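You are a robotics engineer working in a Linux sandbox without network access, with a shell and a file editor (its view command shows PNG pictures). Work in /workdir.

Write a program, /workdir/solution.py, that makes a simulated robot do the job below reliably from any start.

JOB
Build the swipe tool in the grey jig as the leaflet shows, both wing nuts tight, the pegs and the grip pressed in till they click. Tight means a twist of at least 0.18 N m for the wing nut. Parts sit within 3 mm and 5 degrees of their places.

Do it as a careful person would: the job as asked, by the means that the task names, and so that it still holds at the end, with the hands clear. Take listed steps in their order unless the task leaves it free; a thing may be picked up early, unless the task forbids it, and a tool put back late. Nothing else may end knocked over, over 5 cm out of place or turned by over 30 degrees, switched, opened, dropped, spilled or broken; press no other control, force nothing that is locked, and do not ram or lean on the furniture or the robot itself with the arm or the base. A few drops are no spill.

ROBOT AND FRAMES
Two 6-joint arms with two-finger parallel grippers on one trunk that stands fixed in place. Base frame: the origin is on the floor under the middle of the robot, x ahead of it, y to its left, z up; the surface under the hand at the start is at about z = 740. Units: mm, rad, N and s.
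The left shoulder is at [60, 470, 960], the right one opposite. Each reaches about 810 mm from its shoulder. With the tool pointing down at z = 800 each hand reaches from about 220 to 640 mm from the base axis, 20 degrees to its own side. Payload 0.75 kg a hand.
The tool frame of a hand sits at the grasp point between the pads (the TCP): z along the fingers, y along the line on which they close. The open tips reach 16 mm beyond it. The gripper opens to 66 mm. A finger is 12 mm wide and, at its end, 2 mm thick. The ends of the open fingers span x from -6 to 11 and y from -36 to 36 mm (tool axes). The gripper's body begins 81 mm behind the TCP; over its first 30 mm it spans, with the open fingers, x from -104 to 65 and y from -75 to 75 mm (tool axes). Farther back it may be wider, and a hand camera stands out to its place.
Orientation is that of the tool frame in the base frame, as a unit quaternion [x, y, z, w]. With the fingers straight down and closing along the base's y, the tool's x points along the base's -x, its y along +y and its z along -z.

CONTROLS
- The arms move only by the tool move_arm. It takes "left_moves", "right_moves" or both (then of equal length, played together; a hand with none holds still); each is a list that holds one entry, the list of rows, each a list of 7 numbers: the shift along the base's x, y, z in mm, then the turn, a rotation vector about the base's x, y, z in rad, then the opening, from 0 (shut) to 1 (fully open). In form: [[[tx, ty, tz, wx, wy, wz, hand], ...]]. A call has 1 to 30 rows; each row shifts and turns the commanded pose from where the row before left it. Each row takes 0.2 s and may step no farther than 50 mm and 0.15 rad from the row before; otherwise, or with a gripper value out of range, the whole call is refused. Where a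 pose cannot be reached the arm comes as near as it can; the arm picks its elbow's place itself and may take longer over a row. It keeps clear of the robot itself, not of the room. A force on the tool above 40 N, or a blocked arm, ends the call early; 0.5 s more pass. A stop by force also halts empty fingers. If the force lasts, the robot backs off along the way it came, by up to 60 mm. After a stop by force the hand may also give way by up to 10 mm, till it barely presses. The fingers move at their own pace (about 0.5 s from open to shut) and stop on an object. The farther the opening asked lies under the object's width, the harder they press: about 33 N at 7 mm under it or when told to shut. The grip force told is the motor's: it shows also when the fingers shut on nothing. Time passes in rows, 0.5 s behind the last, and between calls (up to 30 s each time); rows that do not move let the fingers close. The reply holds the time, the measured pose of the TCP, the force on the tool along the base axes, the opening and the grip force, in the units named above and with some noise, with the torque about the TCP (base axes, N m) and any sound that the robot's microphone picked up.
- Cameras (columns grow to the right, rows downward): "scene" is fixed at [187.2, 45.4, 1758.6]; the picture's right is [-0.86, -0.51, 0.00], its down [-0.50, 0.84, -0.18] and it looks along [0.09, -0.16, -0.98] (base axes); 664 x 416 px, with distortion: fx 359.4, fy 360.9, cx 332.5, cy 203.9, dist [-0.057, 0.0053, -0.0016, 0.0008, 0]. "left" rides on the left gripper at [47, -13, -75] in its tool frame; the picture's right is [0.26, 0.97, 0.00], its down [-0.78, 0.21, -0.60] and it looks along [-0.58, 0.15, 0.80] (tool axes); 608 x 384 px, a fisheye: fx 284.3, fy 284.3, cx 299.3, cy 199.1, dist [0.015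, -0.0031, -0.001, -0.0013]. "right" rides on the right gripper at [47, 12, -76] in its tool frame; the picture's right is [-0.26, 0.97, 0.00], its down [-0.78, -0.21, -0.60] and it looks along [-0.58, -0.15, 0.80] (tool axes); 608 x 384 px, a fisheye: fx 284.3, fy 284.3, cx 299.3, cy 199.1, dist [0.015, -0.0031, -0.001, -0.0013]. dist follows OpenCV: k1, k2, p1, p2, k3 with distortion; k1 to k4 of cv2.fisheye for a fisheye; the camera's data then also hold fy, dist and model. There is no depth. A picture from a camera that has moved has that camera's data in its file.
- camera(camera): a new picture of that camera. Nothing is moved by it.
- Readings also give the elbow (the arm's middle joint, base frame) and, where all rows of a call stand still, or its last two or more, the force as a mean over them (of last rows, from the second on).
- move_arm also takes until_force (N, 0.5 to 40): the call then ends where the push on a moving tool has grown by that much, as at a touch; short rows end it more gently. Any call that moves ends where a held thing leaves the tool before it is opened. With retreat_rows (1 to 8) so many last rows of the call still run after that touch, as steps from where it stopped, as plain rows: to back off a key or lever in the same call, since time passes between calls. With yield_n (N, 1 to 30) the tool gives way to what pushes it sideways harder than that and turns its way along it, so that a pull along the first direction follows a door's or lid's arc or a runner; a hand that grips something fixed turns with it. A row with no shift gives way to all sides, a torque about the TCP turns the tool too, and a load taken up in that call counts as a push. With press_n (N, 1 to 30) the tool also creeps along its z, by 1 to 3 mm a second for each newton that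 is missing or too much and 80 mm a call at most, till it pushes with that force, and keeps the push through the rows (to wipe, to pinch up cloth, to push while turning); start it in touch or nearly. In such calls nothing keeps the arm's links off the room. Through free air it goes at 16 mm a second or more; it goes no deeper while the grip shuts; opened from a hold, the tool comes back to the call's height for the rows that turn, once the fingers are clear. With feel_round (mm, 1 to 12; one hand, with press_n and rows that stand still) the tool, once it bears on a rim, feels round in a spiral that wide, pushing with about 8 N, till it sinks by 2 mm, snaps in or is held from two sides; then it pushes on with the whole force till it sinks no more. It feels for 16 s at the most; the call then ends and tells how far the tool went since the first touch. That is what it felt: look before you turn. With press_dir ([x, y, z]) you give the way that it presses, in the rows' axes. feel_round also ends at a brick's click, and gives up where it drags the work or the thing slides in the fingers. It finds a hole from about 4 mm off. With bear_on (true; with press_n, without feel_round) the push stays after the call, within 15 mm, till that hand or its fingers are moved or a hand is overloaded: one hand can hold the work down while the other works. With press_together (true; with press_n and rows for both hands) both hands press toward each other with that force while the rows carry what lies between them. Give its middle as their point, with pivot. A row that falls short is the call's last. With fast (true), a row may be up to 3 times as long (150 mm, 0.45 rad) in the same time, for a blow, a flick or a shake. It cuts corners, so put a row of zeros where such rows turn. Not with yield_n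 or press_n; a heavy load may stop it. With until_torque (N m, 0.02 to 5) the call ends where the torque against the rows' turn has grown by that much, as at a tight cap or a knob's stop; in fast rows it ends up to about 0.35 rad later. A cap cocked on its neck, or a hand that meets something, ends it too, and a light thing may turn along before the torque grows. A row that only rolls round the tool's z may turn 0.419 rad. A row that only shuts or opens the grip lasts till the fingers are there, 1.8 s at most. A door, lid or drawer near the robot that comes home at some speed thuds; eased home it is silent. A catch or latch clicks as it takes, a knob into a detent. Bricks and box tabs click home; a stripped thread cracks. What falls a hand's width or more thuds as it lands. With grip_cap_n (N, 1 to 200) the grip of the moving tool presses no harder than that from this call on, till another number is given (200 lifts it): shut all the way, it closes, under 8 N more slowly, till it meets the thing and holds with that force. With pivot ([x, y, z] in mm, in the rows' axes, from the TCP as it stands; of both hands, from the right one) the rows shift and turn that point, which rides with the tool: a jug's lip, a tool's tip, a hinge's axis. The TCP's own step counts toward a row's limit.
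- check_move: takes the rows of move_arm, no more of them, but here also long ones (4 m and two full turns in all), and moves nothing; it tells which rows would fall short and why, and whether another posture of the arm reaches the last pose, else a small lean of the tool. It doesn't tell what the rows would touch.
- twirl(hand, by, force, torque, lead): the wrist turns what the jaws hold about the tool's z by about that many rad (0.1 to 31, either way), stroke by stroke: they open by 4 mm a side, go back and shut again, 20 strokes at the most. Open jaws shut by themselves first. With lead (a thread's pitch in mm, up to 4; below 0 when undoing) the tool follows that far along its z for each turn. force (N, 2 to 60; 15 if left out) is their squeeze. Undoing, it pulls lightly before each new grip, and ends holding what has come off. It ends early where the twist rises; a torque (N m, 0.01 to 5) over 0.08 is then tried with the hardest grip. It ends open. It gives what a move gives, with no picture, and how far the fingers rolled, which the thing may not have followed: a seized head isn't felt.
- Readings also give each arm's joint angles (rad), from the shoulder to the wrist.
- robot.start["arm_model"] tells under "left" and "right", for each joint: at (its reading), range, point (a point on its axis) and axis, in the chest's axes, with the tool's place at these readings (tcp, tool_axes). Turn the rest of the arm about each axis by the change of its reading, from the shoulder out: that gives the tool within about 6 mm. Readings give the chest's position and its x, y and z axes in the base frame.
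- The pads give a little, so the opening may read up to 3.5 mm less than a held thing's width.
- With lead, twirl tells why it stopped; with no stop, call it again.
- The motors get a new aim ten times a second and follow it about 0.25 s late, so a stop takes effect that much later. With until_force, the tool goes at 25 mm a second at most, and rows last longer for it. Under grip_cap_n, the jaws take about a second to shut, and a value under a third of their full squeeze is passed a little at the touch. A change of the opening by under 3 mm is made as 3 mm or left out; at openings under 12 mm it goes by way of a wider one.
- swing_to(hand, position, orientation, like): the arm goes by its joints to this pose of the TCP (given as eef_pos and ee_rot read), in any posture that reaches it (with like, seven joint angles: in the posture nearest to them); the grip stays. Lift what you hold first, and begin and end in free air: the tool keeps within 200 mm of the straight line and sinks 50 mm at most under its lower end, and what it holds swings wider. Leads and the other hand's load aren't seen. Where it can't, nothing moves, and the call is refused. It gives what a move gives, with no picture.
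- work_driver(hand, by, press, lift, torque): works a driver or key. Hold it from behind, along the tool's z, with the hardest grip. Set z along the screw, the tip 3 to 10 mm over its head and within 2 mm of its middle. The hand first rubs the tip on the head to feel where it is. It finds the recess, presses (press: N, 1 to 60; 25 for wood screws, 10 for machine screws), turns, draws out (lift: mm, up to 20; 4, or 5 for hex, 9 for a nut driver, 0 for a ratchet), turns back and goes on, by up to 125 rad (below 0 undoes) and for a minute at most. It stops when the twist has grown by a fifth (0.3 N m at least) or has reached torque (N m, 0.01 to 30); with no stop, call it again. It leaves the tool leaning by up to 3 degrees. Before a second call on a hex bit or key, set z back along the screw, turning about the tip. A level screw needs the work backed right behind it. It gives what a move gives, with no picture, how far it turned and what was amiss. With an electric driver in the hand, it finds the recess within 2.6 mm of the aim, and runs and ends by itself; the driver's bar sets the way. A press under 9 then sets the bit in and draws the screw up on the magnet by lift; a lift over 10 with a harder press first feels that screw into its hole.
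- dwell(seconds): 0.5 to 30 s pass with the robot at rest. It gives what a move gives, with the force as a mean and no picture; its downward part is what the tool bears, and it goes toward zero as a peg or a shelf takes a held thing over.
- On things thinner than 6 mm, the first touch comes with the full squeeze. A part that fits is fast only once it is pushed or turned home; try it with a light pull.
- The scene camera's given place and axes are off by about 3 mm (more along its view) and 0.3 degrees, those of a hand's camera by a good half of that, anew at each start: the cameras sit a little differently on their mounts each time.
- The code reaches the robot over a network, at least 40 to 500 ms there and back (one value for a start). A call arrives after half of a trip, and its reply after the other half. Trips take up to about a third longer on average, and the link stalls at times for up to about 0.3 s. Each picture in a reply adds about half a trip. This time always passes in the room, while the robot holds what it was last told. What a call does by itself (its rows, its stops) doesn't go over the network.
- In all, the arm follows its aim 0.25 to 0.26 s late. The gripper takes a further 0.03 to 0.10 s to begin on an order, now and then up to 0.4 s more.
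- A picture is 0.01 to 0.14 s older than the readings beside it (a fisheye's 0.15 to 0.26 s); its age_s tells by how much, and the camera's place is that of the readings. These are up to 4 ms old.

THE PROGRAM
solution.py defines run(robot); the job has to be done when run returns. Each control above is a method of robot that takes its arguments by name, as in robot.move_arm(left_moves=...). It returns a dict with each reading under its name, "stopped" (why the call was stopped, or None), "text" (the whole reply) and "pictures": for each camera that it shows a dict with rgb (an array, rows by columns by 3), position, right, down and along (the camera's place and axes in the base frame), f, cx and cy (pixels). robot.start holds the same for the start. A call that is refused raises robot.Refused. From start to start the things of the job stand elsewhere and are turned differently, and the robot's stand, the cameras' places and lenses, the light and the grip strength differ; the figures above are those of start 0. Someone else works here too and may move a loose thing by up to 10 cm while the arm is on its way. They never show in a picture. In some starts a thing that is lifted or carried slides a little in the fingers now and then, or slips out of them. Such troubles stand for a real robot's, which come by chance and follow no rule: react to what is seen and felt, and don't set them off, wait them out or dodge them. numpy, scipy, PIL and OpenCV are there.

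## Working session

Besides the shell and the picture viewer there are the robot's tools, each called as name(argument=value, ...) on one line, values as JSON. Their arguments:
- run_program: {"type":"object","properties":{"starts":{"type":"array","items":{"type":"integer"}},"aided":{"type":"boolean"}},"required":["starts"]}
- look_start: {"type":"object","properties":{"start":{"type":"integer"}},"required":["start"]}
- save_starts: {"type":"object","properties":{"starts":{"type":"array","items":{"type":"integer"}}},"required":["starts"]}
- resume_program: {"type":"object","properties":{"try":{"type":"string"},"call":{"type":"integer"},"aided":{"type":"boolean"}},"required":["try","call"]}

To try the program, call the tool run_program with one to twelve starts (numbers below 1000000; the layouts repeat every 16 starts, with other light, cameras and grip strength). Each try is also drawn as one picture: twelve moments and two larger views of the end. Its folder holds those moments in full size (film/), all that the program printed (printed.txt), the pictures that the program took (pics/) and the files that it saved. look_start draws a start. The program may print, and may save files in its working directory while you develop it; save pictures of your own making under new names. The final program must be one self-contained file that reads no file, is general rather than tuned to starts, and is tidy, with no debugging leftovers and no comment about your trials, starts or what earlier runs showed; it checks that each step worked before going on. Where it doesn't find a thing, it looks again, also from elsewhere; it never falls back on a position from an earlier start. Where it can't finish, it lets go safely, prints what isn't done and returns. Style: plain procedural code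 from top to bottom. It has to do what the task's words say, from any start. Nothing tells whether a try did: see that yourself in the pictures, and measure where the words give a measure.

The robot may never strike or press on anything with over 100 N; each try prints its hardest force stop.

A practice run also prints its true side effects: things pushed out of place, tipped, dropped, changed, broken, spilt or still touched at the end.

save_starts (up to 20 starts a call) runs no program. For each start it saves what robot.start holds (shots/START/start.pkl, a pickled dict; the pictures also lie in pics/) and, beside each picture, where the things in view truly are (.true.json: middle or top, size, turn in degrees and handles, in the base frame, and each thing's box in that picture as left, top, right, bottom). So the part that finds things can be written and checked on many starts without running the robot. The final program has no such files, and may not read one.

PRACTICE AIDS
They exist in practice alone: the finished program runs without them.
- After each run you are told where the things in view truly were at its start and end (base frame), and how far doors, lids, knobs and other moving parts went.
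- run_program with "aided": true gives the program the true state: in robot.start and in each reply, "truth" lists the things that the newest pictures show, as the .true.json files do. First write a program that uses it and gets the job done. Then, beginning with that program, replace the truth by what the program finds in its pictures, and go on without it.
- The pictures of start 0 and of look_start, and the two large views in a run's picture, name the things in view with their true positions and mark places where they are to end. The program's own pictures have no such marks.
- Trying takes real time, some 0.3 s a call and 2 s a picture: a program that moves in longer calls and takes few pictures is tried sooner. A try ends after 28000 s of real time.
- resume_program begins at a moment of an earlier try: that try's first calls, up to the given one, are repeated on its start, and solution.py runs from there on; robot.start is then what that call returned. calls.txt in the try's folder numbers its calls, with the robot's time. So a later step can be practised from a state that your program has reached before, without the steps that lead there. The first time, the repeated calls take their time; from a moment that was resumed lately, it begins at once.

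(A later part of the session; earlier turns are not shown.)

```bash
cd /workdir/dev; wc -l src/*.py exp/common.py exp/e1[69].py exp/e20.py dbg.py; cat src/00_head.py src/10_math.py src/20_arm.py
```

```text
   26 src/00_head.py
   75 src/10_math.py
  211 src/20_arm.py
  163 src/30_cam.py
   27 src/35_shapes.py
   39 src/36_parts.py
   29 src/37_hand.py
  106 src/40_calib.py
   66 src/45_find.py
   83 src/50_move.py
   21 src/60_grasp.py
  151 exp/common.py
   55 exp/e16.py
   41 exp/e19.py
   52 exp/e20.py
   48 dbg.py
 1193 total
"""Builds the swipe tool in its jig: sheet, rubber strip, clamp bar, wing nuts, pegs, grip.

The jig serves as a calibration target: every hand-camera picture of it refines the arms' joint
offsets, so that all poses here are true poses in the base frame (mm, rad). Parts are located by
fitting their edges to the pictures.
"""
import cv2
import numpy as np
from scipy.spatial import ConvexHull
from scipy.spatial.transform import Rotation

X, Y, Z = np.eye(3)
DOWN = np.diag([-1.0, 1.0, -1.0])
TABLE = 740.0


class Record:
    def __init__(self, **fields):
        vars(self).update(fields)


class Failed(Exception):
    """A step did not work."""


world = Record()
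# ---------------------------------------------------------------- poses

def rot(vector):
    return cv2.Rodrigues(np.asarray(vector, float))[0]


def turn(axis, degrees):
    return rot(np.asarray(axis, float) * np.radians(degrees))


def pose(rotation=np.eye(3), position=(0, 0, 0)):
    T = np.eye(4)
    T[:3, :3], T[:3, 3] = rotation, position
    return T


def shift(x, y, z):
    return pose(position=(x, y, z))


def raised(T, height):
    return shift(0, 0, height) @ T


def spin(axis, degrees):
    return pose(turn(axis, degrees))


def inv(T):
    return pose(T[:3, :3].T, -T[:3, :3].T @ T[:3, 3])


def apply(T, points):
    return np.asarray(points, float) @ T[:3, :3].T + T[:3, 3]


def unit(v):
    return v / (np.linalg.norm(v, axis=-1, keepdims=True) + 1e-12)


def gap(A, B):
    """Shift and rotation vector that lead from pose B to pose A."""
    return np.r_[A[:3, 3] - B[:3, 3], Rotation.from_matrix(A[:3, :3] @ B[:3, :3].T).as_rotvec()]


def small(twist):
    return pose(rot(twist[3:]), twist[:3])


def blend(A, B, share):
    d = gap(B, A) * share
    return pose(rot(d[3:]) @ A[:3, :3], A[:3, 3] + d[:3])


def adjoint(T):
    """Carries a twist from the frame T to the frame that T is given in."""
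    R = T[:3, :3]
    return np.block([[R, np.cross(T[:3, 3], R.T).T], [np.zeros((3, 3)), R]])


def facing(heading, lean=0.0, roll=0.0):
    """Tool pointing down, its tip leaning towards the heading (camera side low), all in degrees."""
    return turn(Z, heading) @ turn(Y, -lean) @ turn(X, roll) @ DOWN


def bearing(v):
    return np.degrees(np.arctan2(v[1], v[0]))


def angle(a, b):
    return np.degrees(np.arccos(np.clip(unit(a) @ unit(b), -1, 1)))


def wrap(degrees, period=360):
    return (degrees + period / 2) % period - period / 2
# ---------------------------------------------------------------- arms

JOINT_AXES = (2, 1, 1, 2, 1, 2)
JOINT_LOW = np.array([-2.8, -1.3, 0.42, -2.7, 0.22, -2.9])
JOINT_HIGH = np.array([2.8, 1.3, 2.6, 2.7, 2.05, 2.9])
JOINT_NOISE = np.array([1.8, 1.8, 3, 6, 4, 7]) * 1e-3
BACK_OFF = np.array([8, 26, 20, 22, 18, 22]) * 1e-3
BIAS_LIMIT = np.array([8, 8, 10, 0.04, 0.04, 0.04])
JOINT_STIFFNESS = np.array([290, 290, 260, 140, 140, 140]) * 1e3
FULL_OPEN = 66.0
FINGERTIP, PAD = np.array([3.5, 0, 14.5]), np.array([3.5, 0, 11.5])


def chain(arm, angles):
    """Nominal tool pose, and the twist of each joint, for the given joint angles."""
    R, point, twists = np.eye(3), arm.shoulder, np.zeros((6, 6))
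    for i, length in enumerate((0, arm.upper, arm.fore, 0, 0, arm.hand)):
        a = R[:, JOINT_AXES[i]]
        twists[:, i] = (point[1] * a[2] - point[2] * a[1], point[2] * a[0] - point[0] * a[2],
                        point[0] * a[1] - point[1] * a[0], *a)
        R = rot(a * angles[i]) @ R
        point = point + length * R[:, 2]
    return pose(R, point), twists


def nominal_pose(arm, angles):
    return chain(arm, angles)[0]


def nominal_angles(arm, T):
    """Elbow-up joint angles for one nominal tool pose or a stack of them."""
    d = T[..., :3, 3] - arm.hand * T[..., :3, 2] - arm.shoulder
    a0, out = np.arctan2(d[..., 1], d[..., 0]), np.hypot(d[..., 0], d[..., 1])
    cosine = (out ** 2 + d[..., 2] ** 2 - arm.upper ** 2 - arm.fore ** 2) / (2 * arm.upper * arm.fore)
    a2 = np.arccos(np.clip(cosine, -1, 1))
    a1 = np.arctan2(out, d[..., 2]) - np.arctan2(arm.fore * np.sin(a2), arm.upper + arm.fore * np.cos(a2))
    c0, s0, c, s = np.cos(a0), np.sin(a0), np.cos(a1 + a2), np.sin(a1 + a2)
    back = np.stack([c0 * c, s0 * c, -s, -s0, c0, 0 * c, c0 * s, s0 * s, c], -1)
    M = back.reshape(a0.shape + (3, 3)) @ T[..., :3, :3]
    return np.stack([a0, a1, a2, np.arctan2(M[..., 1, 2], M[..., 0, 2]),
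                     np.arccos(np.clip(M[..., 2, 2], -1, 1)), np.arctan2(M[..., 2, 1], -M[..., 2, 0])], -1)


def footing(arm):
    """How the whole arm truly stands, against its nominal place."""
    return shift(*arm.shoulder) @ small(world.state[arm.states[18:]]) @ shift(*-arm.shoulder)


def tool_at(arm, angles):
    return footing(arm) @ nominal_pose(arm, angles)


def angles_for(arm, T):
    return nominal_angles(arm, inv(footing(arm)) @ T)


def slack(angles):
    """Distance of joint angles from the nearest limit; negative where a pose is out of reach."""
    return np.minimum(angles - JOINT_LOW, JOINT_HIGH - angles).min(-1)


def read_pose(name, reply):
    return pose(Rotation.from_quat(reply[name + "_ee_rot"]).as_matrix(), reply[name + "_eef_pos"])


def make_arm(name, index, start):
    model = start["arm_model"][name]
    chest = pose(np.array(start["chest axes"]).T, start["chest position"])
    shoulder, elbow, wrist, tcp = apply(chest, model["point"] + [model["tcp"]])[[1, 3, 5, 7]]
    arm = Record(name=name, shoulder=shoulder, upper=np.linalg.norm(elbow - shoulder),
                 fore=np.linalg.norm(wrist - elbow), hand=np.linalg.norm(tcp - wrist),
                 side=np.sign(shoulder[1]), states=24 * index + np.arange(24), held=None)
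    reading = pose(Rotation.from_matrix(chest[:3, :3] @ np.transpose(model["tool_axes"])).as_matrix(), tcp)
    arm.mount = inv(reading) @ camera_pose(start["pictures"][name])
    arm.reading = arm.aim = arm.last_look = nominal_angles(arm, reading)
    arm.width = arm.opening = FULL_OPEN
    arm.way, arm.bias, arm.landings = np.zeros(6), np.zeros(6), 0
    arm.droop = np.array([0, -0.018, 0, 0, 0, 0])
    arm.play = np.array([2.7, 11, 8.3, 2.5, 4.5, 2]) * 1e-3
    arm.doubt = np.tile(np.diag([0.005, 0.0012]) ** 2, (6, 1, 1))
    arm.command = nominal_pose(arm, arm.reading + arm.droop)
    return arm


def offsets(arm, reading):
    """True minus read joint angles; the local part fades away from where it was last seen."""
    state = world.state[arm.states]
    return state[:6] + state[12:18] * np.exp(-np.linalg.norm(reading - arm.last_look) / LOCAL_RANGE)


def true_angles(arm):
    return arm.reading + offsets(arm, arm.reading)


def tool(arm):
    return tool_at(arm, true_angles(arm))


def note(reply):
    for arm in world.arms:
        arm.reading = nominal_angles(arm, read_pose(arm.name, reply))
        arm.width = reply[arm.name + "_width"]
    world.reply = reply


def send(arm, commands, **options):
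    """Plays commanded poses, one to a row, at the arm's present opening."""
    rows = []
    for T in commands:
        step = gap(T, arm.command)
        parts = int(np.ceil(max(np.linalg.norm(step[:3]) / 48, np.linalg.norm(step[3:]) / 0.14, 1)))
        step = np.r_[(step[:3] / parts).round(1), (step[3:] / parts).round(4)]
        rows += [[*map(float, step), float(np.clip(arm.opening / FULL_OPEN, 0, 1))]] * parts
        arm.command = pose(rot(parts * step[3:]) @ arm.command[:3, :3], arm.command[:3, 3] + parts * step[:3])
    heard = ""
    for first in range(0, len(rows), 30):
        reply = world.robot.move_arm(**{arm.name + "_moves": [rows[first:first + 30]]}, **options)
        note(reply)
        heard += reply["text"]
        trace(arm, rows[first:first + 30], reply)  # DBG
        if reply["stopped"]:
            arm.aim, arm.way = arm.reading, np.zeros(6)
            arm.command = nominal_pose(arm, arm.reading + arm.droop)
            arm.doubt[:, 0, 0] += 0.01 ** 2
            break
    return Record(stopped=reply["stopped"], text=heard)


def learn_play(arm, before):
    """Each joint trails its command by droop + way * play; both are tracked from the readings."""
    lag, travel = arm.aim + arm.droop + arm.way * arm.play - arm.reading, arm.reading - before
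    arm.doubt += np.linalg.norm(travel) * np.diag([0.003, 0.0003]) ** 2
    for j in np.flatnonzero((travel * arm.way > 0.015) & (abs(arm.aim - arm.reading) < 0.04)):
        h = np.array([1, arm.way[j]])
        miss = lag[j] - h @ (arm.droop[j], arm.play[j])
        gain = arm.doubt[j] @ h / (h @ arm.doubt[j] @ h + JOINT_NOISE[j] ** 2)
        arm.droop[j] += gain[0] * miss
        arm.play[j] = np.clip(arm.play[j] + gain[1] * miss, 0.001, 0.03)
        arm.doubt[j] -= np.outer(gain, h @ arm.doubt[j])


def drive(arm, path, learn=True, **options):
    """Follows true joint angles, leading each joint by its play in the way that it turns."""
    before, commands = arm.reading, []
    arm.aim, arm.way = arm.reading, np.zeros(6)
    for angles in path:
        step = angles - offsets(arm, angles - world.state[arm.states[:6]]) - arm.aim
        step[abs(step) < 3e-4] = 0
        arm.aim, arm.way = arm.aim + step, np.where(step == 0, arm.way, np.sign(step))
        commands.append(nominal_pose(arm, arm.aim + arm.droop + arm.way * arm.play))
    result = send(arm, commands + commands[-1:], **options)
    if learn and not result.stopped:
        learn_play(arm, before)
    return result


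def line(arm, A, B, step=25.0):
    """Joint angles along the straight way between two tool poses."""
    d = gap(B, A)
    rows = int(np.ceil(max(np.linalg.norm(d[:3]), 250 * np.linalg.norm(d[3:]), 1e-3) / step))
    return angles_for(arm, np.array([blend(A, B, (k + 1) / rows) for k in range(rows)]))


def sweep(a, b):
    """Joint angles along the straight way between two postures."""
    rows = int(np.ceil(max((abs(b - a) * [600, 600, 500, 250, 300, 250]).max(), 1) / 28))
    return a + np.outer(np.arange(1, rows + 1) / rows, b - a)


def jacobian(arm, point):
    """Shift of a point and turn of the tool per joint angle."""
    twists = adjoint(footing(arm)) @ chain(arm, true_angles(arm))[1]
    return np.vstack([twists[:3] + np.cross(twists[3:].T, point).T, twists[3:]])


def land(arm, T, point=PAD, tolerance=0.5, tries=8):
    """Comes down to T along one short way, so that the joints' play repeats and can be aimed off."""
    back = angles_for(arm, raised(T, 14)) - angles_for(arm, T)
    back = np.where(back < 0, -1, 1) * np.maximum(abs(back), BACK_OFF)
    target = T @ shift(*point)
    for attempt in range(tries):
        aim = pose(rot(arm.bias[3:]) @ T[:3, :3], target[:3, 3] + arm.bias[:3]) @ shift(*-point)
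        drive(arm, angles_for(arm, aim) + np.outer((1, 1, 0.45, 0), back), learn=False)
        miss = gap(target, tool(arm) @ shift(*point))
        arm.bias = np.clip(arm.bias + miss / (1.15 + 0.6 * min(arm.landings, 3)), -BIAS_LIMIT, BIAS_LIMIT)
        arm.landings += 1
        error = np.linalg.norm(miss * (1, 1, 0.3, 15, 15, 25))
        if error < tolerance * (1 + 0.08 * attempt):
            break
    return error


def sink(arm, depth, step=6.0):
    """Lowers the command straight down from a landing; returns how far the tool followed."""
    before, rows = tool(arm), int(np.ceil(abs(depth) / step))
    send(arm, [raised(arm.command, -depth * (k + 1) / rows) for k in range(rows)] + [raised(arm.command, -depth)])
    return before[2, 3] - tool(arm)[2, 3]


def move(arm, T, step=25.0, **options):
    """Moves the tool straight to T."""
    path = line(arm, tool(arm), T, step)
    if slack(path).min() < -0.1:
        raise Failed(f"the {arm.name} arm cannot reach that far")
    return drive(arm, path, **options)


def set_fingers(arm, opening, force=200, rows=3):
    arm.opening = opening
    send(arm, [arm.command] * rows, grip_cap_n=force)
    return arm.width
```

```bash
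cd /workdir/dev; cat src/30_cam.py src/35_shapes.py src/36_parts.py src/37_hand.py
```

```text
# ---------------------------------------------------------------- cameras and edge fitting

def camera_pose(picture):
    U, _, V = np.linalg.svd(np.c_[picture["right"], picture["down"], picture["along"]])
    return pose(U @ V, picture["position"])


def project(view, points):
    """Pixels of points given in the frame of a fisheye camera."""
    r = np.hypot(points[..., 0], points[..., 1]) + 1e-9
    t = np.arctan2(r, points[..., 2])
    scale = t * np.polyval(view.lens, np.minimum(t, 1.5) ** 2) / r
    return view.centre + view.focal * scale[..., None] * points[..., :2]


def pixels(view, points):
    return project(view, apply(inv(view.pose), points))


def in_frame(view, uv, border=4):
    size = np.array(view.rgb.shape[1::-1])
    inside = ((uv > border) & (uv < size - 1 - border)).all(-1)
    return inside & (np.linalg.norm(uv - view.centre, axis=-1) < 1.02 * view.focal[0])


def sample(image, uv):
    uv = uv.astype(np.float32)
    return cv2.remap(image, uv[..., 0], uv[..., 1], cv2.INTER_CUBIC, borderMode=cv2.BORDER_REPLICATE)


def edge(a, b, out, faces=(Z, Z), sharp=True, step=3.0, radius=0.0, key=(0, 0, 0)):
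    """Samples of a straight edge: place, tangent, outward side, both face normals, sharpness, rounding,
    and the colour in which the inner side outshines the outer (zero if unknown)."""
    a, b = np.array(a, float), np.array(b, float)
    count = max(1, round(np.linalg.norm(b - a) / step))
    points = a + np.outer((np.arange(count) + 0.5) / count, b - a)
    return np.c_[points, np.tile(np.r_[unit(b - a), out, faces[0], faces[1], sharp, radius, key], (count, 1))]


def circle(centre, radius, count=24):
    a = (np.arange(count) + 0.5) * 2 * np.pi / count
    return np.add(centre, radius * np.c_[np.cos(a), np.sin(a), 0 * a])


def hole(centre, radius, key=(0, 0, 0), face=Z):
    rim = circle(centre, radius * 1.02, 16)
    return np.vstack([edge(a, b, unit(centre - (a + b) / 2), (face, face), key=key)
                      for a, b in zip(rim, np.roll(rim, 1, 0))])


def box(x, y, z):
    return np.array([(a, b, c) for a in x for b in y for c in z], float)


def post(x, y, radius, low, high):
    return np.vstack([circle((x, y, low), radius), circle((x, y, high), radius)])


def hull_edges(points, step=1.5, crease=180, radius=0.0, key=(0, 0, 0)):
    """Edge samples of a convex solid; those bent by more than crease degrees show from the front too."""
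    hull, found = ConvexHull(points), []
    for i, corners in enumerate(hull.simplices):
        for k, j in enumerate(hull.neighbors[i]):
            faces = hull.equations[i, :3], hull.equations[j, :3]
            bend = angle(*faces)
            if i < j and bend > 1:
                a, b = points[np.delete(corners, k)]
                found.append(edge(a, b, unit(faces[0] + faces[1]), faces, bend > crease, step, radius, key))
    return np.vstack(found)


def make_shape(solids, edges=None):
    """A rigid shape made of convex solids."""
    planes = [np.unique(ConvexHull(points).equations.round(5), axis=0) for points in solids]
    boxes = [((points.max(0) + points.min(0)) / 2, np.ptp(points, axis=0) / 2) for points in solids]
    return Record(solids=solids, planes=planes, boxes=boxes, edges=edges)


def hidden(points, eye, shape, T, margin):
    """Which points the shape at pose T, grown by the margin, hides from the eye."""
    back = inv(T)
    points, eye = apply(back, points), apply(back, eye)
    result = np.zeros(len(points), bool)
    for planes in shape.planes:
        height = points @ planes[:, :3].T + planes[:, 3] - margin
        rate = (eye - points) @ planes[:, :3].T
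        crossing = -height / np.where(rate == 0, 1e-9, rate)
        enter = np.where(rate < 0, crossing, 0).max(1).clip(0)
        result |= enter < np.where(rate >= 0, crossing, 1).min(1).clip(None, 1)
    return result


def visible_edges(view, shape, T):
    eye, E = view.pose[:3, 3], shape.edges
    sight = apply(inv(T), eye) - E[:, :3]
    first, second = (sight * E[:, 9:12]).sum(1) > 0, (sight * E[:, 12:15]).sum(1) > 0
    E = E[(first != second) | (first & (E[:, 15] > 0))]
    points = apply(T, E[:, :3])
    shown = in_frame(view, pixels(view, points)) & ~hidden(points, eye, shape, T, -0.05)
    for other, place, margin in view.covers:
        if other is not shape:
            shown[shown] = ~hidden(points[shown], eye, other, place, margin)
    return E[shown]


def edge_geometry(view, T, E):
    """Pixel, outward image normal and derivative by the shape's own twist for each edge sample."""
    relative = inv(view.pose) @ T
    points = apply(relative, E[:, :3])
    uv = project(view, points)
    D = np.stack([(project(view, points + 0.01 * axis) - uv) / 0.01 for axis in relative[:3, :3].T], -1)
    tangent = unit(np.einsum("nij,nj->ni", D, E[:, 3:6]))
    normal = np.c_[-tangent[:, 1], tangent[:, 0]]
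    slope = np.einsum("ni,nij->nj", normal, D)
    side = np.where((slope * E[:, 6:9]).sum(1) < 0, -1, 1)[:, None]
    uv = uv + normal * side * E[:, 16:17] * np.linalg.norm(slope, axis=1, keepdims=True)
    return uv, normal * side, np.c_[slope, np.cross(E[:, :3], slope)] * side


def find_edges(view, key, uv, normal, spread):
    """Offset and strength of the likeliest image edge along each normal."""
    steps = np.arange(-np.ceil(3 * spread) - 2, np.ceil(3 * spread) + 2.1, 0.5)
    along = normal[:, None, ::-1] * (-0.8, 0.8)
    probe = uv[:, None] + steps[:, None] * normal[:, None]
    colours = sum(sample(view.rgb, probe + k * along) for k in (-1, 0, 1)) / 3
    light = colours ** 2 / (2 * colours.mean((1, 2), keepdims=True) + 20)
    fall, steps = light[:, :-2] - light[:, 2:], steps[1:-1]
    fall = np.where(key.any(1)[:, None], np.einsum("nsc,nc->ns", fall, key), np.sqrt((fall ** 2).mean(2)))
    peaks = np.zeros_like(fall)
    peaks[:, 1:-1] = fall[:, 1:-1] * ((fall[:, 1:-1] >= fall[:, :-2]) & (fall[:, 1:-1] > fall[:, 2:]))
    merit = np.sqrt(peaks.clip(0)) * np.exp(-0.5 * (steps / (1.7 * spread)) ** 2)
    best, each = merit.argmax(1).clip(1, len(steps) - 2), np.arange(len(uv))
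    a, b, c = fall[each, best - 1], fall[each, best], fall[each, best + 1]
    offset = steps[best] + 0.5 * np.clip(0.5 * (a - c) / np.minimum(a - 2 * b + c, -1e-6), -1, 1)
    return offset, np.where(merit.max(1) > 0, b, 0)


def fit(views, shape, guess, covariance, faint=10.0):
    """Fits the shape's edges to the views, held to the guess by its covariance (own-frame twist)."""
    T, stiffness, spread = guess, np.linalg.inv(covariance), None
    result = Record(pose=guess, information=np.zeros((6, 6)), count=0, share=0.0)
    for _ in range(10):
        seen = [(view, visible_edges(view, shape, T)) for view in views]
        seen = [(view, *edge_geometry(view, T, E), E[:, 17:]) for view, E in seen if len(E) > 3]
        if not seen:
            break
        J = np.vstack([item[3] for item in seen])
        if spread is None:
            spread = np.clip(np.sqrt(((J @ covariance) * J).sum(1).mean()), 1.0, 9.0)
        offset, strength = np.hstack([find_edges(view, key, uv, n, spread) for view, uv, n, _, key in seen])
        drift, step = gap(inv(guess) @ T, np.eye(4)), np.zeros(6)
        for _ in range(5):
            miss = offset - J @ step
            weight = np.clip(strength / faint, 0, 1) ** 2 / (1 + (miss / (0.8 * spread)) ** 2) ** 2
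            weighted = J.T * weight / (1.2 * spread) ** 2
            step = np.linalg.solve(weighted @ J + stiffness, weighted @ offset - stiffness @ drift)
        T = T @ small(step)
        good = (abs(offset - J @ step) < 0.9) & (strength > 0.4 * faint)
        result = Record(pose=T, information=weighted @ J, count=good.sum(), share=good.mean())
        if spread <= 0.6:
            break
        spread = max(0.6, 0.68 * spread)
    return result
# ---------------------------------------------------------------- shapes

STUD, PEG_HOLE, GRIP_HOLES = 36.0, 82.0, (-58.0, -122.0)


def paddle_shape():
    edges = [edge((15, -91, 0), (15, 91, 0), X), edge((-150, -8, 0), (-150, 8, 0), -X)]
    for s in (-1, 1):
        edges += [edge((-15, 16 * s, 0), (-15, 91 * s, 0), -X), edge((-11, 95 * s, 0), (11, 95 * s, 0), s * Y),
                  edge((-143, 14 * s, 0), (-17, 14 * s, 0), s * Y), hole((0, PEG_HOLE * s, -0.85), 3.35)]
    edges += [hole((x, 0, -0.85), 3.35) for x in GRIP_HOLES]
    solids = [box((-15, 15), (-95, 95), (-8, -1)), box((-150, -15), (-14, 14), (-8, -1))]
    edges = np.vstack(edges)
    edges[:, 17] = 1
    return make_shape(solids + [post(0, STUD * s, 3.5, 0, 25) for s in (-1, 1)], edges)


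def jig_shape():
    solids = [box((-168.25, 33.25), (-110.3, 110.3), (-20, -10.9))]
    edges = hull_edges(solids[0], 5, radius=1.75, key=(-0.4, -0.4, -0.2))
    for s in (-1, 1):
        solids += [box((-27, -15), (60 * s, 90 * s), (-8, 0)), box((-14, 14), (95 * s, 105 * s), (-8, 0)),
                   box((-145, -125), (14 * s, 24 * s), (-8, 0))]
    return make_shape(solids, edges[edges[:, 2] > -11])


PADDLE, JIG = paddle_shape(), jig_shape()
def rounded(x, y, z, corner):
    """Points of a slab with rounded upright corners."""
    centres = box((x[0] + corner, x[1] - corner), (y[0] + corner, y[1] - corner), z)
    return np.vstack([circle(centre, corner * 1.01, 16) for centre in centres])


def strip_shape(x, thickness, key, crease=180):
    """Origin: on the underside, midway between the holes; the length runs along y."""
    edges = [hull_edges(rounded(x, (-65, 65), (0, thickness), 3), 2.5, crease, key=key)]
    edges += [hole((0, STUD * s, thickness), 3.45) for s in (-1, 1)]
    return make_shape([box((x[0] + 0.9, x[1] - 0.9), (-64.1, 64.1), (0, thickness))], np.vstack(edges))


def nut_shape():
    """Origin: middle of the underside; the wings stand along y."""
    profile = ((5.5, 1.4), (13.6, 5.5), (16, 12.3), (15.1, 18), (10.1, 18), (5.5, 8.1))
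    solids = [np.array([(x, y * s, z) for y, z in profile for x in (-1.4, 1.4)]) for s in (-1, 1)]
    solids.append(post(0, 0, 6.85, 0, 8.1))
    edges = [hull_edges(points, crease=70) for points in solids]
    edges += [hole((0, 0, 8.1), 3.2, (1, 0, 0)), hole((0, 0, 0), 3.2, (1, 0, 0), -Z)]
    return make_shape(solids, np.vstack(edges))


def peg_shape():
    """Origin: where the pin leaves the body; the pin points down."""
    solids = [post(0, 0, 7, 0, 24), post(0, 0, 3, -8, 0)]
    return make_shape(solids, np.vstack([hull_edges(points, crease=70) for points in solids]))


def grip_shape():
    """Origin: middle of the underside; the length runs along x."""
    solids = [box((-45, 45), (-10, 10), (3, 12)), post(-32, 0, 3, -7, 0), post(32, 0, 3, -7, 0)]
    return make_shape(solids, hull_edges(solids[0], 2.5, radius=3, key=(-1.5, 0.75, 0.75)))


SHEET = strip_shape((-12, 44), 2, (1, -1.2, 0.2))
RUBBER = strip_shape((-10, 10), 3, (-1, 0, 0))
BAR = strip_shape((-11, 11), 6, (0, 0, 0), 70)
NUT, PEG, GRIP = nut_shape(), peg_shape(), grip_shape()
FINGER_SECTIONS = np.array([(-58, -28, 30, 6, 29), (-43, -28, 30, 5, 29), (-35, -22, 22, 4.5, 26),
                            (-20, -16, 18, 3.3, 20.5), (0, -7, 13, 1.8, 10), (14.6, -1.5, 8.5, 0.6, 2)])


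def finger_section(z, across=2):
    """Points round one finger at the depth z; y counts outwards from the opening."""
    x0, x1, y0, y1 = [np.interp(z, FINGER_SECTIONS[:, 0], column) for column in FINGER_SECTIONS.T[1:]]
    return box(np.linspace(x0, x1, across), (y0, y1), (z,))


FINGER = make_shape([np.vstack([finger_section(z) for z in depths]) for depths in ((14.6, 0, -20, -35), (-35, -43, -58))])
FINGER_POINTS = np.vstack([finger_section(z, 3) for z in (14.6, 11, 7, 3, -2, -8, -14, -20, -28, -36, -45, -58)])
BODY_POINTS = np.vstack([box((-22, 22), np.linspace(-75, 75, 7), (-75, -110)), box((40, 63), (-26, 0, 26), (-72, -105)),
                         box((-104, -80, -55), (-27, 27), (-100, -140)), circle((0, 0, -150), 45, 8),
                         circle((0, 0, -200), 50, 8), circle((0, 0, -245), 40, 8)])


def finger_poses(T, width):
    return [T @ np.diag([1.0, s, 1, 1]) @ shift(0, width / 2, 0) for s in (1, -1)]


def finger_covers(view):
    return [(FINGER, T, 1.2) for T in finger_poses(view.tool, view.width)]


def covers(view):
    """Everything known that can hide something in a view."""
    parts = [(part.shape, where(part), 1) for part in world.parts if part.pose is not None]
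    return finger_covers(view) + [(PADDLE, paddle_pose(), 1)] + parts
```

```bash
cd /workdir/dev; cat src/40_calib.py src/45_find.py src/50_move.py src/60_grasp.py
```

```text
# ---------------------------------------------------------------- calibration on the jig

LOCAL_RANGE = 1.0
LOCAL_SPREAD = np.array([0.3, 0.4, 0.5, 0.8, 0.8, 0.8]) * 1e-3
JIG_STATES, PADDLE_STATES = np.arange(48, 52), np.arange(52, 55)


def start_calibration():
    """State: per arm joint offsets, camera mount, local offsets and footing; the jig; the paddle."""
    arm = np.r_[0.03, 0.03, 0.04, 0.06, 0.06, 0.06, [1.5] * 3, [0.004] * 3, LOCAL_SPREAD, 4, 4, 3,
                0.007, 0.007, 0.001]
    world.state = np.zeros(55)
    world.covariance = np.diag(np.r_[arm, arm, 100, 100, 0.1, 1.0, 0.3, 0.3, 0.003] ** 2)


def jig_pose():
    x, y, z, yaw = world.state[JIG_STATES]
    return pose(rot(yaw * Z), (x, y, z))


def paddle_pose():
    x, y, yaw = world.state[PADDLE_STATES]
    return jig_pose() @ pose(rot(yaw * Z), (x, y, 0))


def lens_in_hand(arm):
    return arm.mount @ small(world.state[arm.states[6:12]])


def aim_view(view):
    """Sets the view's true pose from the calibration; returns its twist per state."""
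    arm = view.arm
    nominal, twists = chain(arm, view.reading + offsets(arm, view.reading))
    view.tool, twists = footing(arm) @ nominal, adjoint(footing(arm)) @ twists
    view.pose = view.tool @ lens_in_hand(arm)
    view.covers = covers(view)
    derivative = np.zeros((6, 55))
    derivative[:, arm.states] = np.c_[twists, adjoint(view.pose), twists, adjoint(shift(*arm.shoulder))]
    return derivative


def sighting(view, shape):
    """Expected pose of the jig or paddle, and its own-frame twist per state as the camera sees it."""
    derivative = -aim_view(view)
    T = jig_pose() if shape is JIG else paddle_pose()
    derivative[:, JIG_STATES] = adjoint(pose(position=jig_pose()[:3, 3]))[:, [0, 1, 2, 5]]
    if shape is PADDLE:
        derivative[:, PADDLE_STATES] = adjoint(T)[:, [0, 1, 5]]
    return T, adjoint(inv(T)) @ derivative


def absorb(view, shape, found):
    """Iterated Kalman update from a fit of the jig or paddle; far-off fits are dropped."""
    seen, before, P = inv(view.pose) @ found.pose, world.state.copy(), world.covariance
    noise = np.linalg.inv(found.information + 1e-6 * np.eye(6)) + np.diag([0.1] * 3 + [5e-4] * 3) ** 2
    for _ in range(3):
        T, H = sighting(view, shape)
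        miss = gap(inv(T) @ view.pose @ seen, np.eye(4)) + H @ (world.state - before)
        surprise = np.linalg.inv(H @ P @ H.T + noise)
        world.state = before + P @ H.T @ surprise @ miss
    accepted = miss @ surprise @ miss < 40
    view.log.append((int(found.count), round(float(found.share), 2), round(float(miss @ surprise @ miss), 1)))  # DBG
    if accepted:
        P = P - P @ H.T @ surprise @ H @ P
        world.covariance = (P + P.T) / 2
    else:
        world.state = before
    aim_view(view)
    return accepted


def calibrate(view):
    """Lets the paddle and jig in a view refine the calibration; tells whether they were seen."""
    arm, P = view.arm, world.covariance
    local = arm.states[12:18]
    fade = np.exp(-(np.linalg.norm(view.reading - arm.last_look) + 0.01) / LOCAL_RANGE)
    world.state[local] *= fade
    P[local] *= fade
    P[:, local] *= fade
    P[local, local] += (1 - fade ** 2) * LOCAL_SPREAD ** 2
    P[PADDLE_STATES, PADDLE_STATES] += np.array([0.03, 0.03, 3e-4]) ** 2
    arm.last_look, used = view.reading, False
    for shape in (PADDLE, JIG):
        T, H = sighting(view, shape)
        found = fit([view], shape, T, H @ world.covariance @ H.T + np.diag([0.5] * 3 + [0.003] * 3) ** 2, 20)
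        if found.count > 25 and found.share > 0.5:
            used |= absorb(view, shape, found)
    return used


def make_view(arm, picture):
    view = Record(arm=arm, rgb=picture["rgb"].astype(np.float32), width=arm.width,
                  focal=np.array([picture["f"], picture["fy"]]), centre=np.array([picture["cx"], picture["cy"]]),
                  lens=np.r_[picture["dist"][::-1], 1],
                  reading=nominal_angles(arm, camera_pose(picture) @ inv(arm.mount)))
    view.log = []  # DBG
    aim_view(view)
    return view


def look(arm):
    view = make_view(arm, world.robot.camera(camera=arm.name)["pictures"][arm.name])
    arm.reading = view.reading
    view.calibrated = world.jig_found and calibrate(view)
    keep(view)  # DBG
    return view
# ---------------------------------------------------------------- finding the jig

def plan_view(view, height, low, high, scale):
    """The view as seen from above on a level plane: colours, and where they are valid."""
    x, y = np.meshgrid(np.arange(low[0], high[0], scale), np.arange(low[1], high[1], scale))
    points = np.stack([x, y, 0 * x + height], -1)
    uv = pixels(view, points)
    free = sample(free_pixels(view).astype(np.float32), uv) > 0.5
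    return sample(view.rgb, uv), in_frame(view, uv) & free


def free_pixels(view):
    """Mask of the pixels that the hand's own fingers leave free."""
    mask = np.ones(view.rgb.shape[:2], np.uint8)
    for shape, T, _ in finger_covers(view):
        for solid in shape.solids:
            dense = np.vstack([solid + (np.roll(solid, k, 0) - solid) * s
                               for k in range(1, len(solid)) for s in (0, 0.25, 0.5)])
            cv2.fillConvexPoly(mask, cv2.convexHull(pixels(view, apply(T, dense)).round().astype(np.int32)), 0)
    return cv2.erode(mask, np.ones((7, 7), np.uint8)) > 0


def balanced(colours, valid):
    """Colours relative to the white of the table top."""
    level = colours[valid].sum(1)
    return colours / np.median(colours[valid][level > np.percentile(level, 70)], 0)


def stencil(solids, yaw, half, scale):
    image = np.zeros((2 * half + 1,) * 2, np.float32)
    for solid in solids:
        corners = (solid @ turn(Z, yaw).T)[:, :2] / scale + half
        cv2.fillConvexPoly(image, cv2.convexHull(corners.round().astype(np.int32)), 1)
    return image


def spot_jig(view):
    """Looks for the wooden T on its grey plate anywhere in a view, and calibrates on it."""
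    low, scale = np.array([150, -500]), 4
    colours, valid = plan_view(view, TABLE + 18, low, (850, 500), scale)
    if valid.sum() < 500:
        return False
    r, g, b = np.moveaxis(balanced(colours, valid), -1, 0)
    warmth = (r - b) / (r + b + 0.05)
    wood = np.clip((warmth - 0.1) / 0.1, 0, 1) * valid
    grey = np.clip((0.8 - g) / 0.1, 0, 1) * np.clip((g - 0.2) / 0.1, 0, 1) * (valid - wood)
    guesses = []
    for yaw in range(0, 360, 6):
        paddle, plate = stencil(PADDLE.solids[:2], yaw, 52, scale), stencil(JIG.solids[:1], yaw, 52, scale)
        plate = (plate - paddle).clip(0)
        merit = cv2.filter2D((wood - grey).astype(np.float32), -1, paddle / paddle.sum() - plate / plate.sum(),
                             borderType=cv2.BORDER_CONSTANT)
        guesses.append((merit.max(), yaw, *(low + scale * np.array(cv2.minMaxLoc(merit)[3]))))
    view.covers = finger_covers(view)
    fits = [fit([view], PADDLE, pose(turn(Z, yaw), (x, y, TABLE + 20)), np.diag([12] * 3 + [0.08] * 3) ** 2, 20)
            for _, yaw, x, y in sorted(guesses)[-3:]]
    fits = [fit([view], PADDLE, found.pose, np.diag([2] * 3 + [0.02] * 3) ** 2, 20) for found in fits]
    found = max(fits, key=lambda found: found.count * found.share)
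    view.log.append((sorted(guesses)[-1], found.count, found.share))  # DBG
    if found.count < 90 or found.share < 0.75:
        return False
    if not world.jig_found:
        world.state[JIG_STATES] = *found.pose[:2, 3], TABLE + 20, np.radians(bearing(found.pose[:, 0]))
    used = absorb(view, PADDLE, found)
    world.jig_found |= used
    return used
# ---------------------------------------------------------------- getting about without collisions

TABLE_TOP = make_shape([box((-2000, 2000), (-2000, 2000), (TABLE - 500, TABLE))])


def where(part):
    return tool(part.holder) @ part.in_hand if part.holder else part.pose


def obstacles(ignore=()):
    things = [(TABLE_TOP, np.eye(4))] + world.furniture
    if world.jig_found:
        things += [(JIG, jig_pose()), (PADDLE, paddle_pose())]
    return things + [(part.shape, part.pose) for part in world.parts
                     if part.pose is not None and not part.holder and part not in ignore]


def distance(points, things):
    """Distance of each point from the nearest box of the things, up to 40 mm."""
    flat = points.reshape(-1, 3).astype(np.float32)
    result = np.full(len(flat), 40.0)
    for shape, T in things:
        for centre, half in shape.boxes:
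            near = np.flatnonzero(((flat - apply(T, centre)) ** 2).sum(1) < (np.linalg.norm(half) + 40) ** 2)
            beyond = abs(apply(inv(T), flat[near]) - centre) - half
            result[near] = np.minimum(result[near], np.linalg.norm(beyond.clip(0), axis=1) + beyond.max(1).clip(None, 0))
    return result.reshape(points.shape[:-1])


def clearance(tools, opening, things, load=np.zeros((0, 3))):
    """Room to spare round the hand, and the points of its load, at each of the tool poses."""
    hand = np.vstack([apply(T, FINGER_POINTS) for T in finger_poses(np.eye(4), opening)] + [BODY_POINTS])
    points = np.vstack([hand, load])
    need = np.r_[0.05 * (FINGERTIP[2] - hand[:, 2]), np.zeros(len(load))]
    return (distance(points @ tools[:, :3, :3].swapaxes(1, 2) + tools[:, None, :3, 3], things) - need).min(1)


def ease(arm, tools, opening, things):
    """How comfortably the arm takes each tool pose; below zero it cannot."""
    result = 60 * slack(angles_for(arm, tools))
    reached = result > 0
    if reached.any():
        result[reached] = np.minimum(result[reached], clearance(tools[reached], opening, things))
    return result


def load_points(arm):
    return apply(arm.held.in_hand, arm.held.shape.edges[::4, :3]) if arm.held else np.zeros((0, 3))


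def travel(arm, T):
    """Swings the arm to the tool pose T, raised and drawn in on the way as far as is needed."""
    start, goal, things, best = true_angles(arm), angles_for(arm, T), obstacles(), (-np.inf, None)
    for lift, pull in ((0, 0), (0.06, 0), (0.14, 0), (0.14, 0.3), (0.28, 0), (0.28, 0.4), (0.4, 0.8), (0.1, 0.8)):
        detour = np.array([0, -lift - 0.6 * pull, pull, 0, 0, 0])
        stops = [start, start + detour, goal + detour, goal] if lift else [start, goal]
        path = np.vstack([sweep(a, b) for a, b in zip(stops, stops[1:])])
        room = clearance(np.array([tool_at(arm, a) for a in [start, *path]]), arm.width, things, load_points(arm))
        spare = room.min() - min(14, room[0] - 0.5, room[-1] - 0.5)
        if len(room) > 8:
            spare = min(spare, room[3:-3].min() - 14)
        if spare > best[0]:
            best = spare, path
        if spare >= 0:
            break
    arm.bias, arm.landings = np.zeros(6), 0
    result = drive(arm, best[1])
    if result.stopped:
        raise Failed(f"the {arm.name} arm was stopped on its way")


def gaze(arm, point, R, distance):
    """Tool pose of orientation R whose camera has the point in the free part of its picture."""
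    lens = lens_in_hand(arm)
    return pose(R, point - R @ apply(lens, distance * unit(np.array([0, -0.3, 1]))))


def park(arm):
    travel(arm, pose(facing(0), (330, arm.side * 450, 980)))


def outward(arm, point):
    return bearing(point - arm.shoulder)
# ---------------------------------------------------------------- grasping

def grasp_at(point, heading, lean, depth=3.0, side=0.0):
    """Tool pose, in a part's frame, that has the point between the pads, so deep behind their tips."""
    R = facing(heading, lean)
    return pose(R, point - R @ (FINGERTIP + (side, 0, -depth)))


def reaching(point, heading, lean, below):
    """Such a grasp whose lowest corner reaches so far below the point."""
    return grasp_at(point, heading, lean, (below - 5 * abs(np.sin(np.radians(lean)))) / np.cos(np.radians(lean)))


def see_in_hand(arm, spread=(2, 2, 2, 0.06, 0.06, 0.06)):
    """Fits the held part in the hand's own picture."""
    part, view = arm.held, look(arm)
    found = fit([view], part.shape, view.tool @ part.in_hand, np.diag(spread) ** 2)
    print('   in hand', found.count, round(found.share, 2), gap(inv(part.in_hand) @ inv(view.tool) @ found.pose, np.eye(4)) * [1, 1, 1, 57, 57, 57], view.log)  # DBG
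    part.in_hand = inv(view.tool) @ found.pose
    VIEWS[-1]['fits'] = [(part.name, found.pose)]  # DBG
    return found
```

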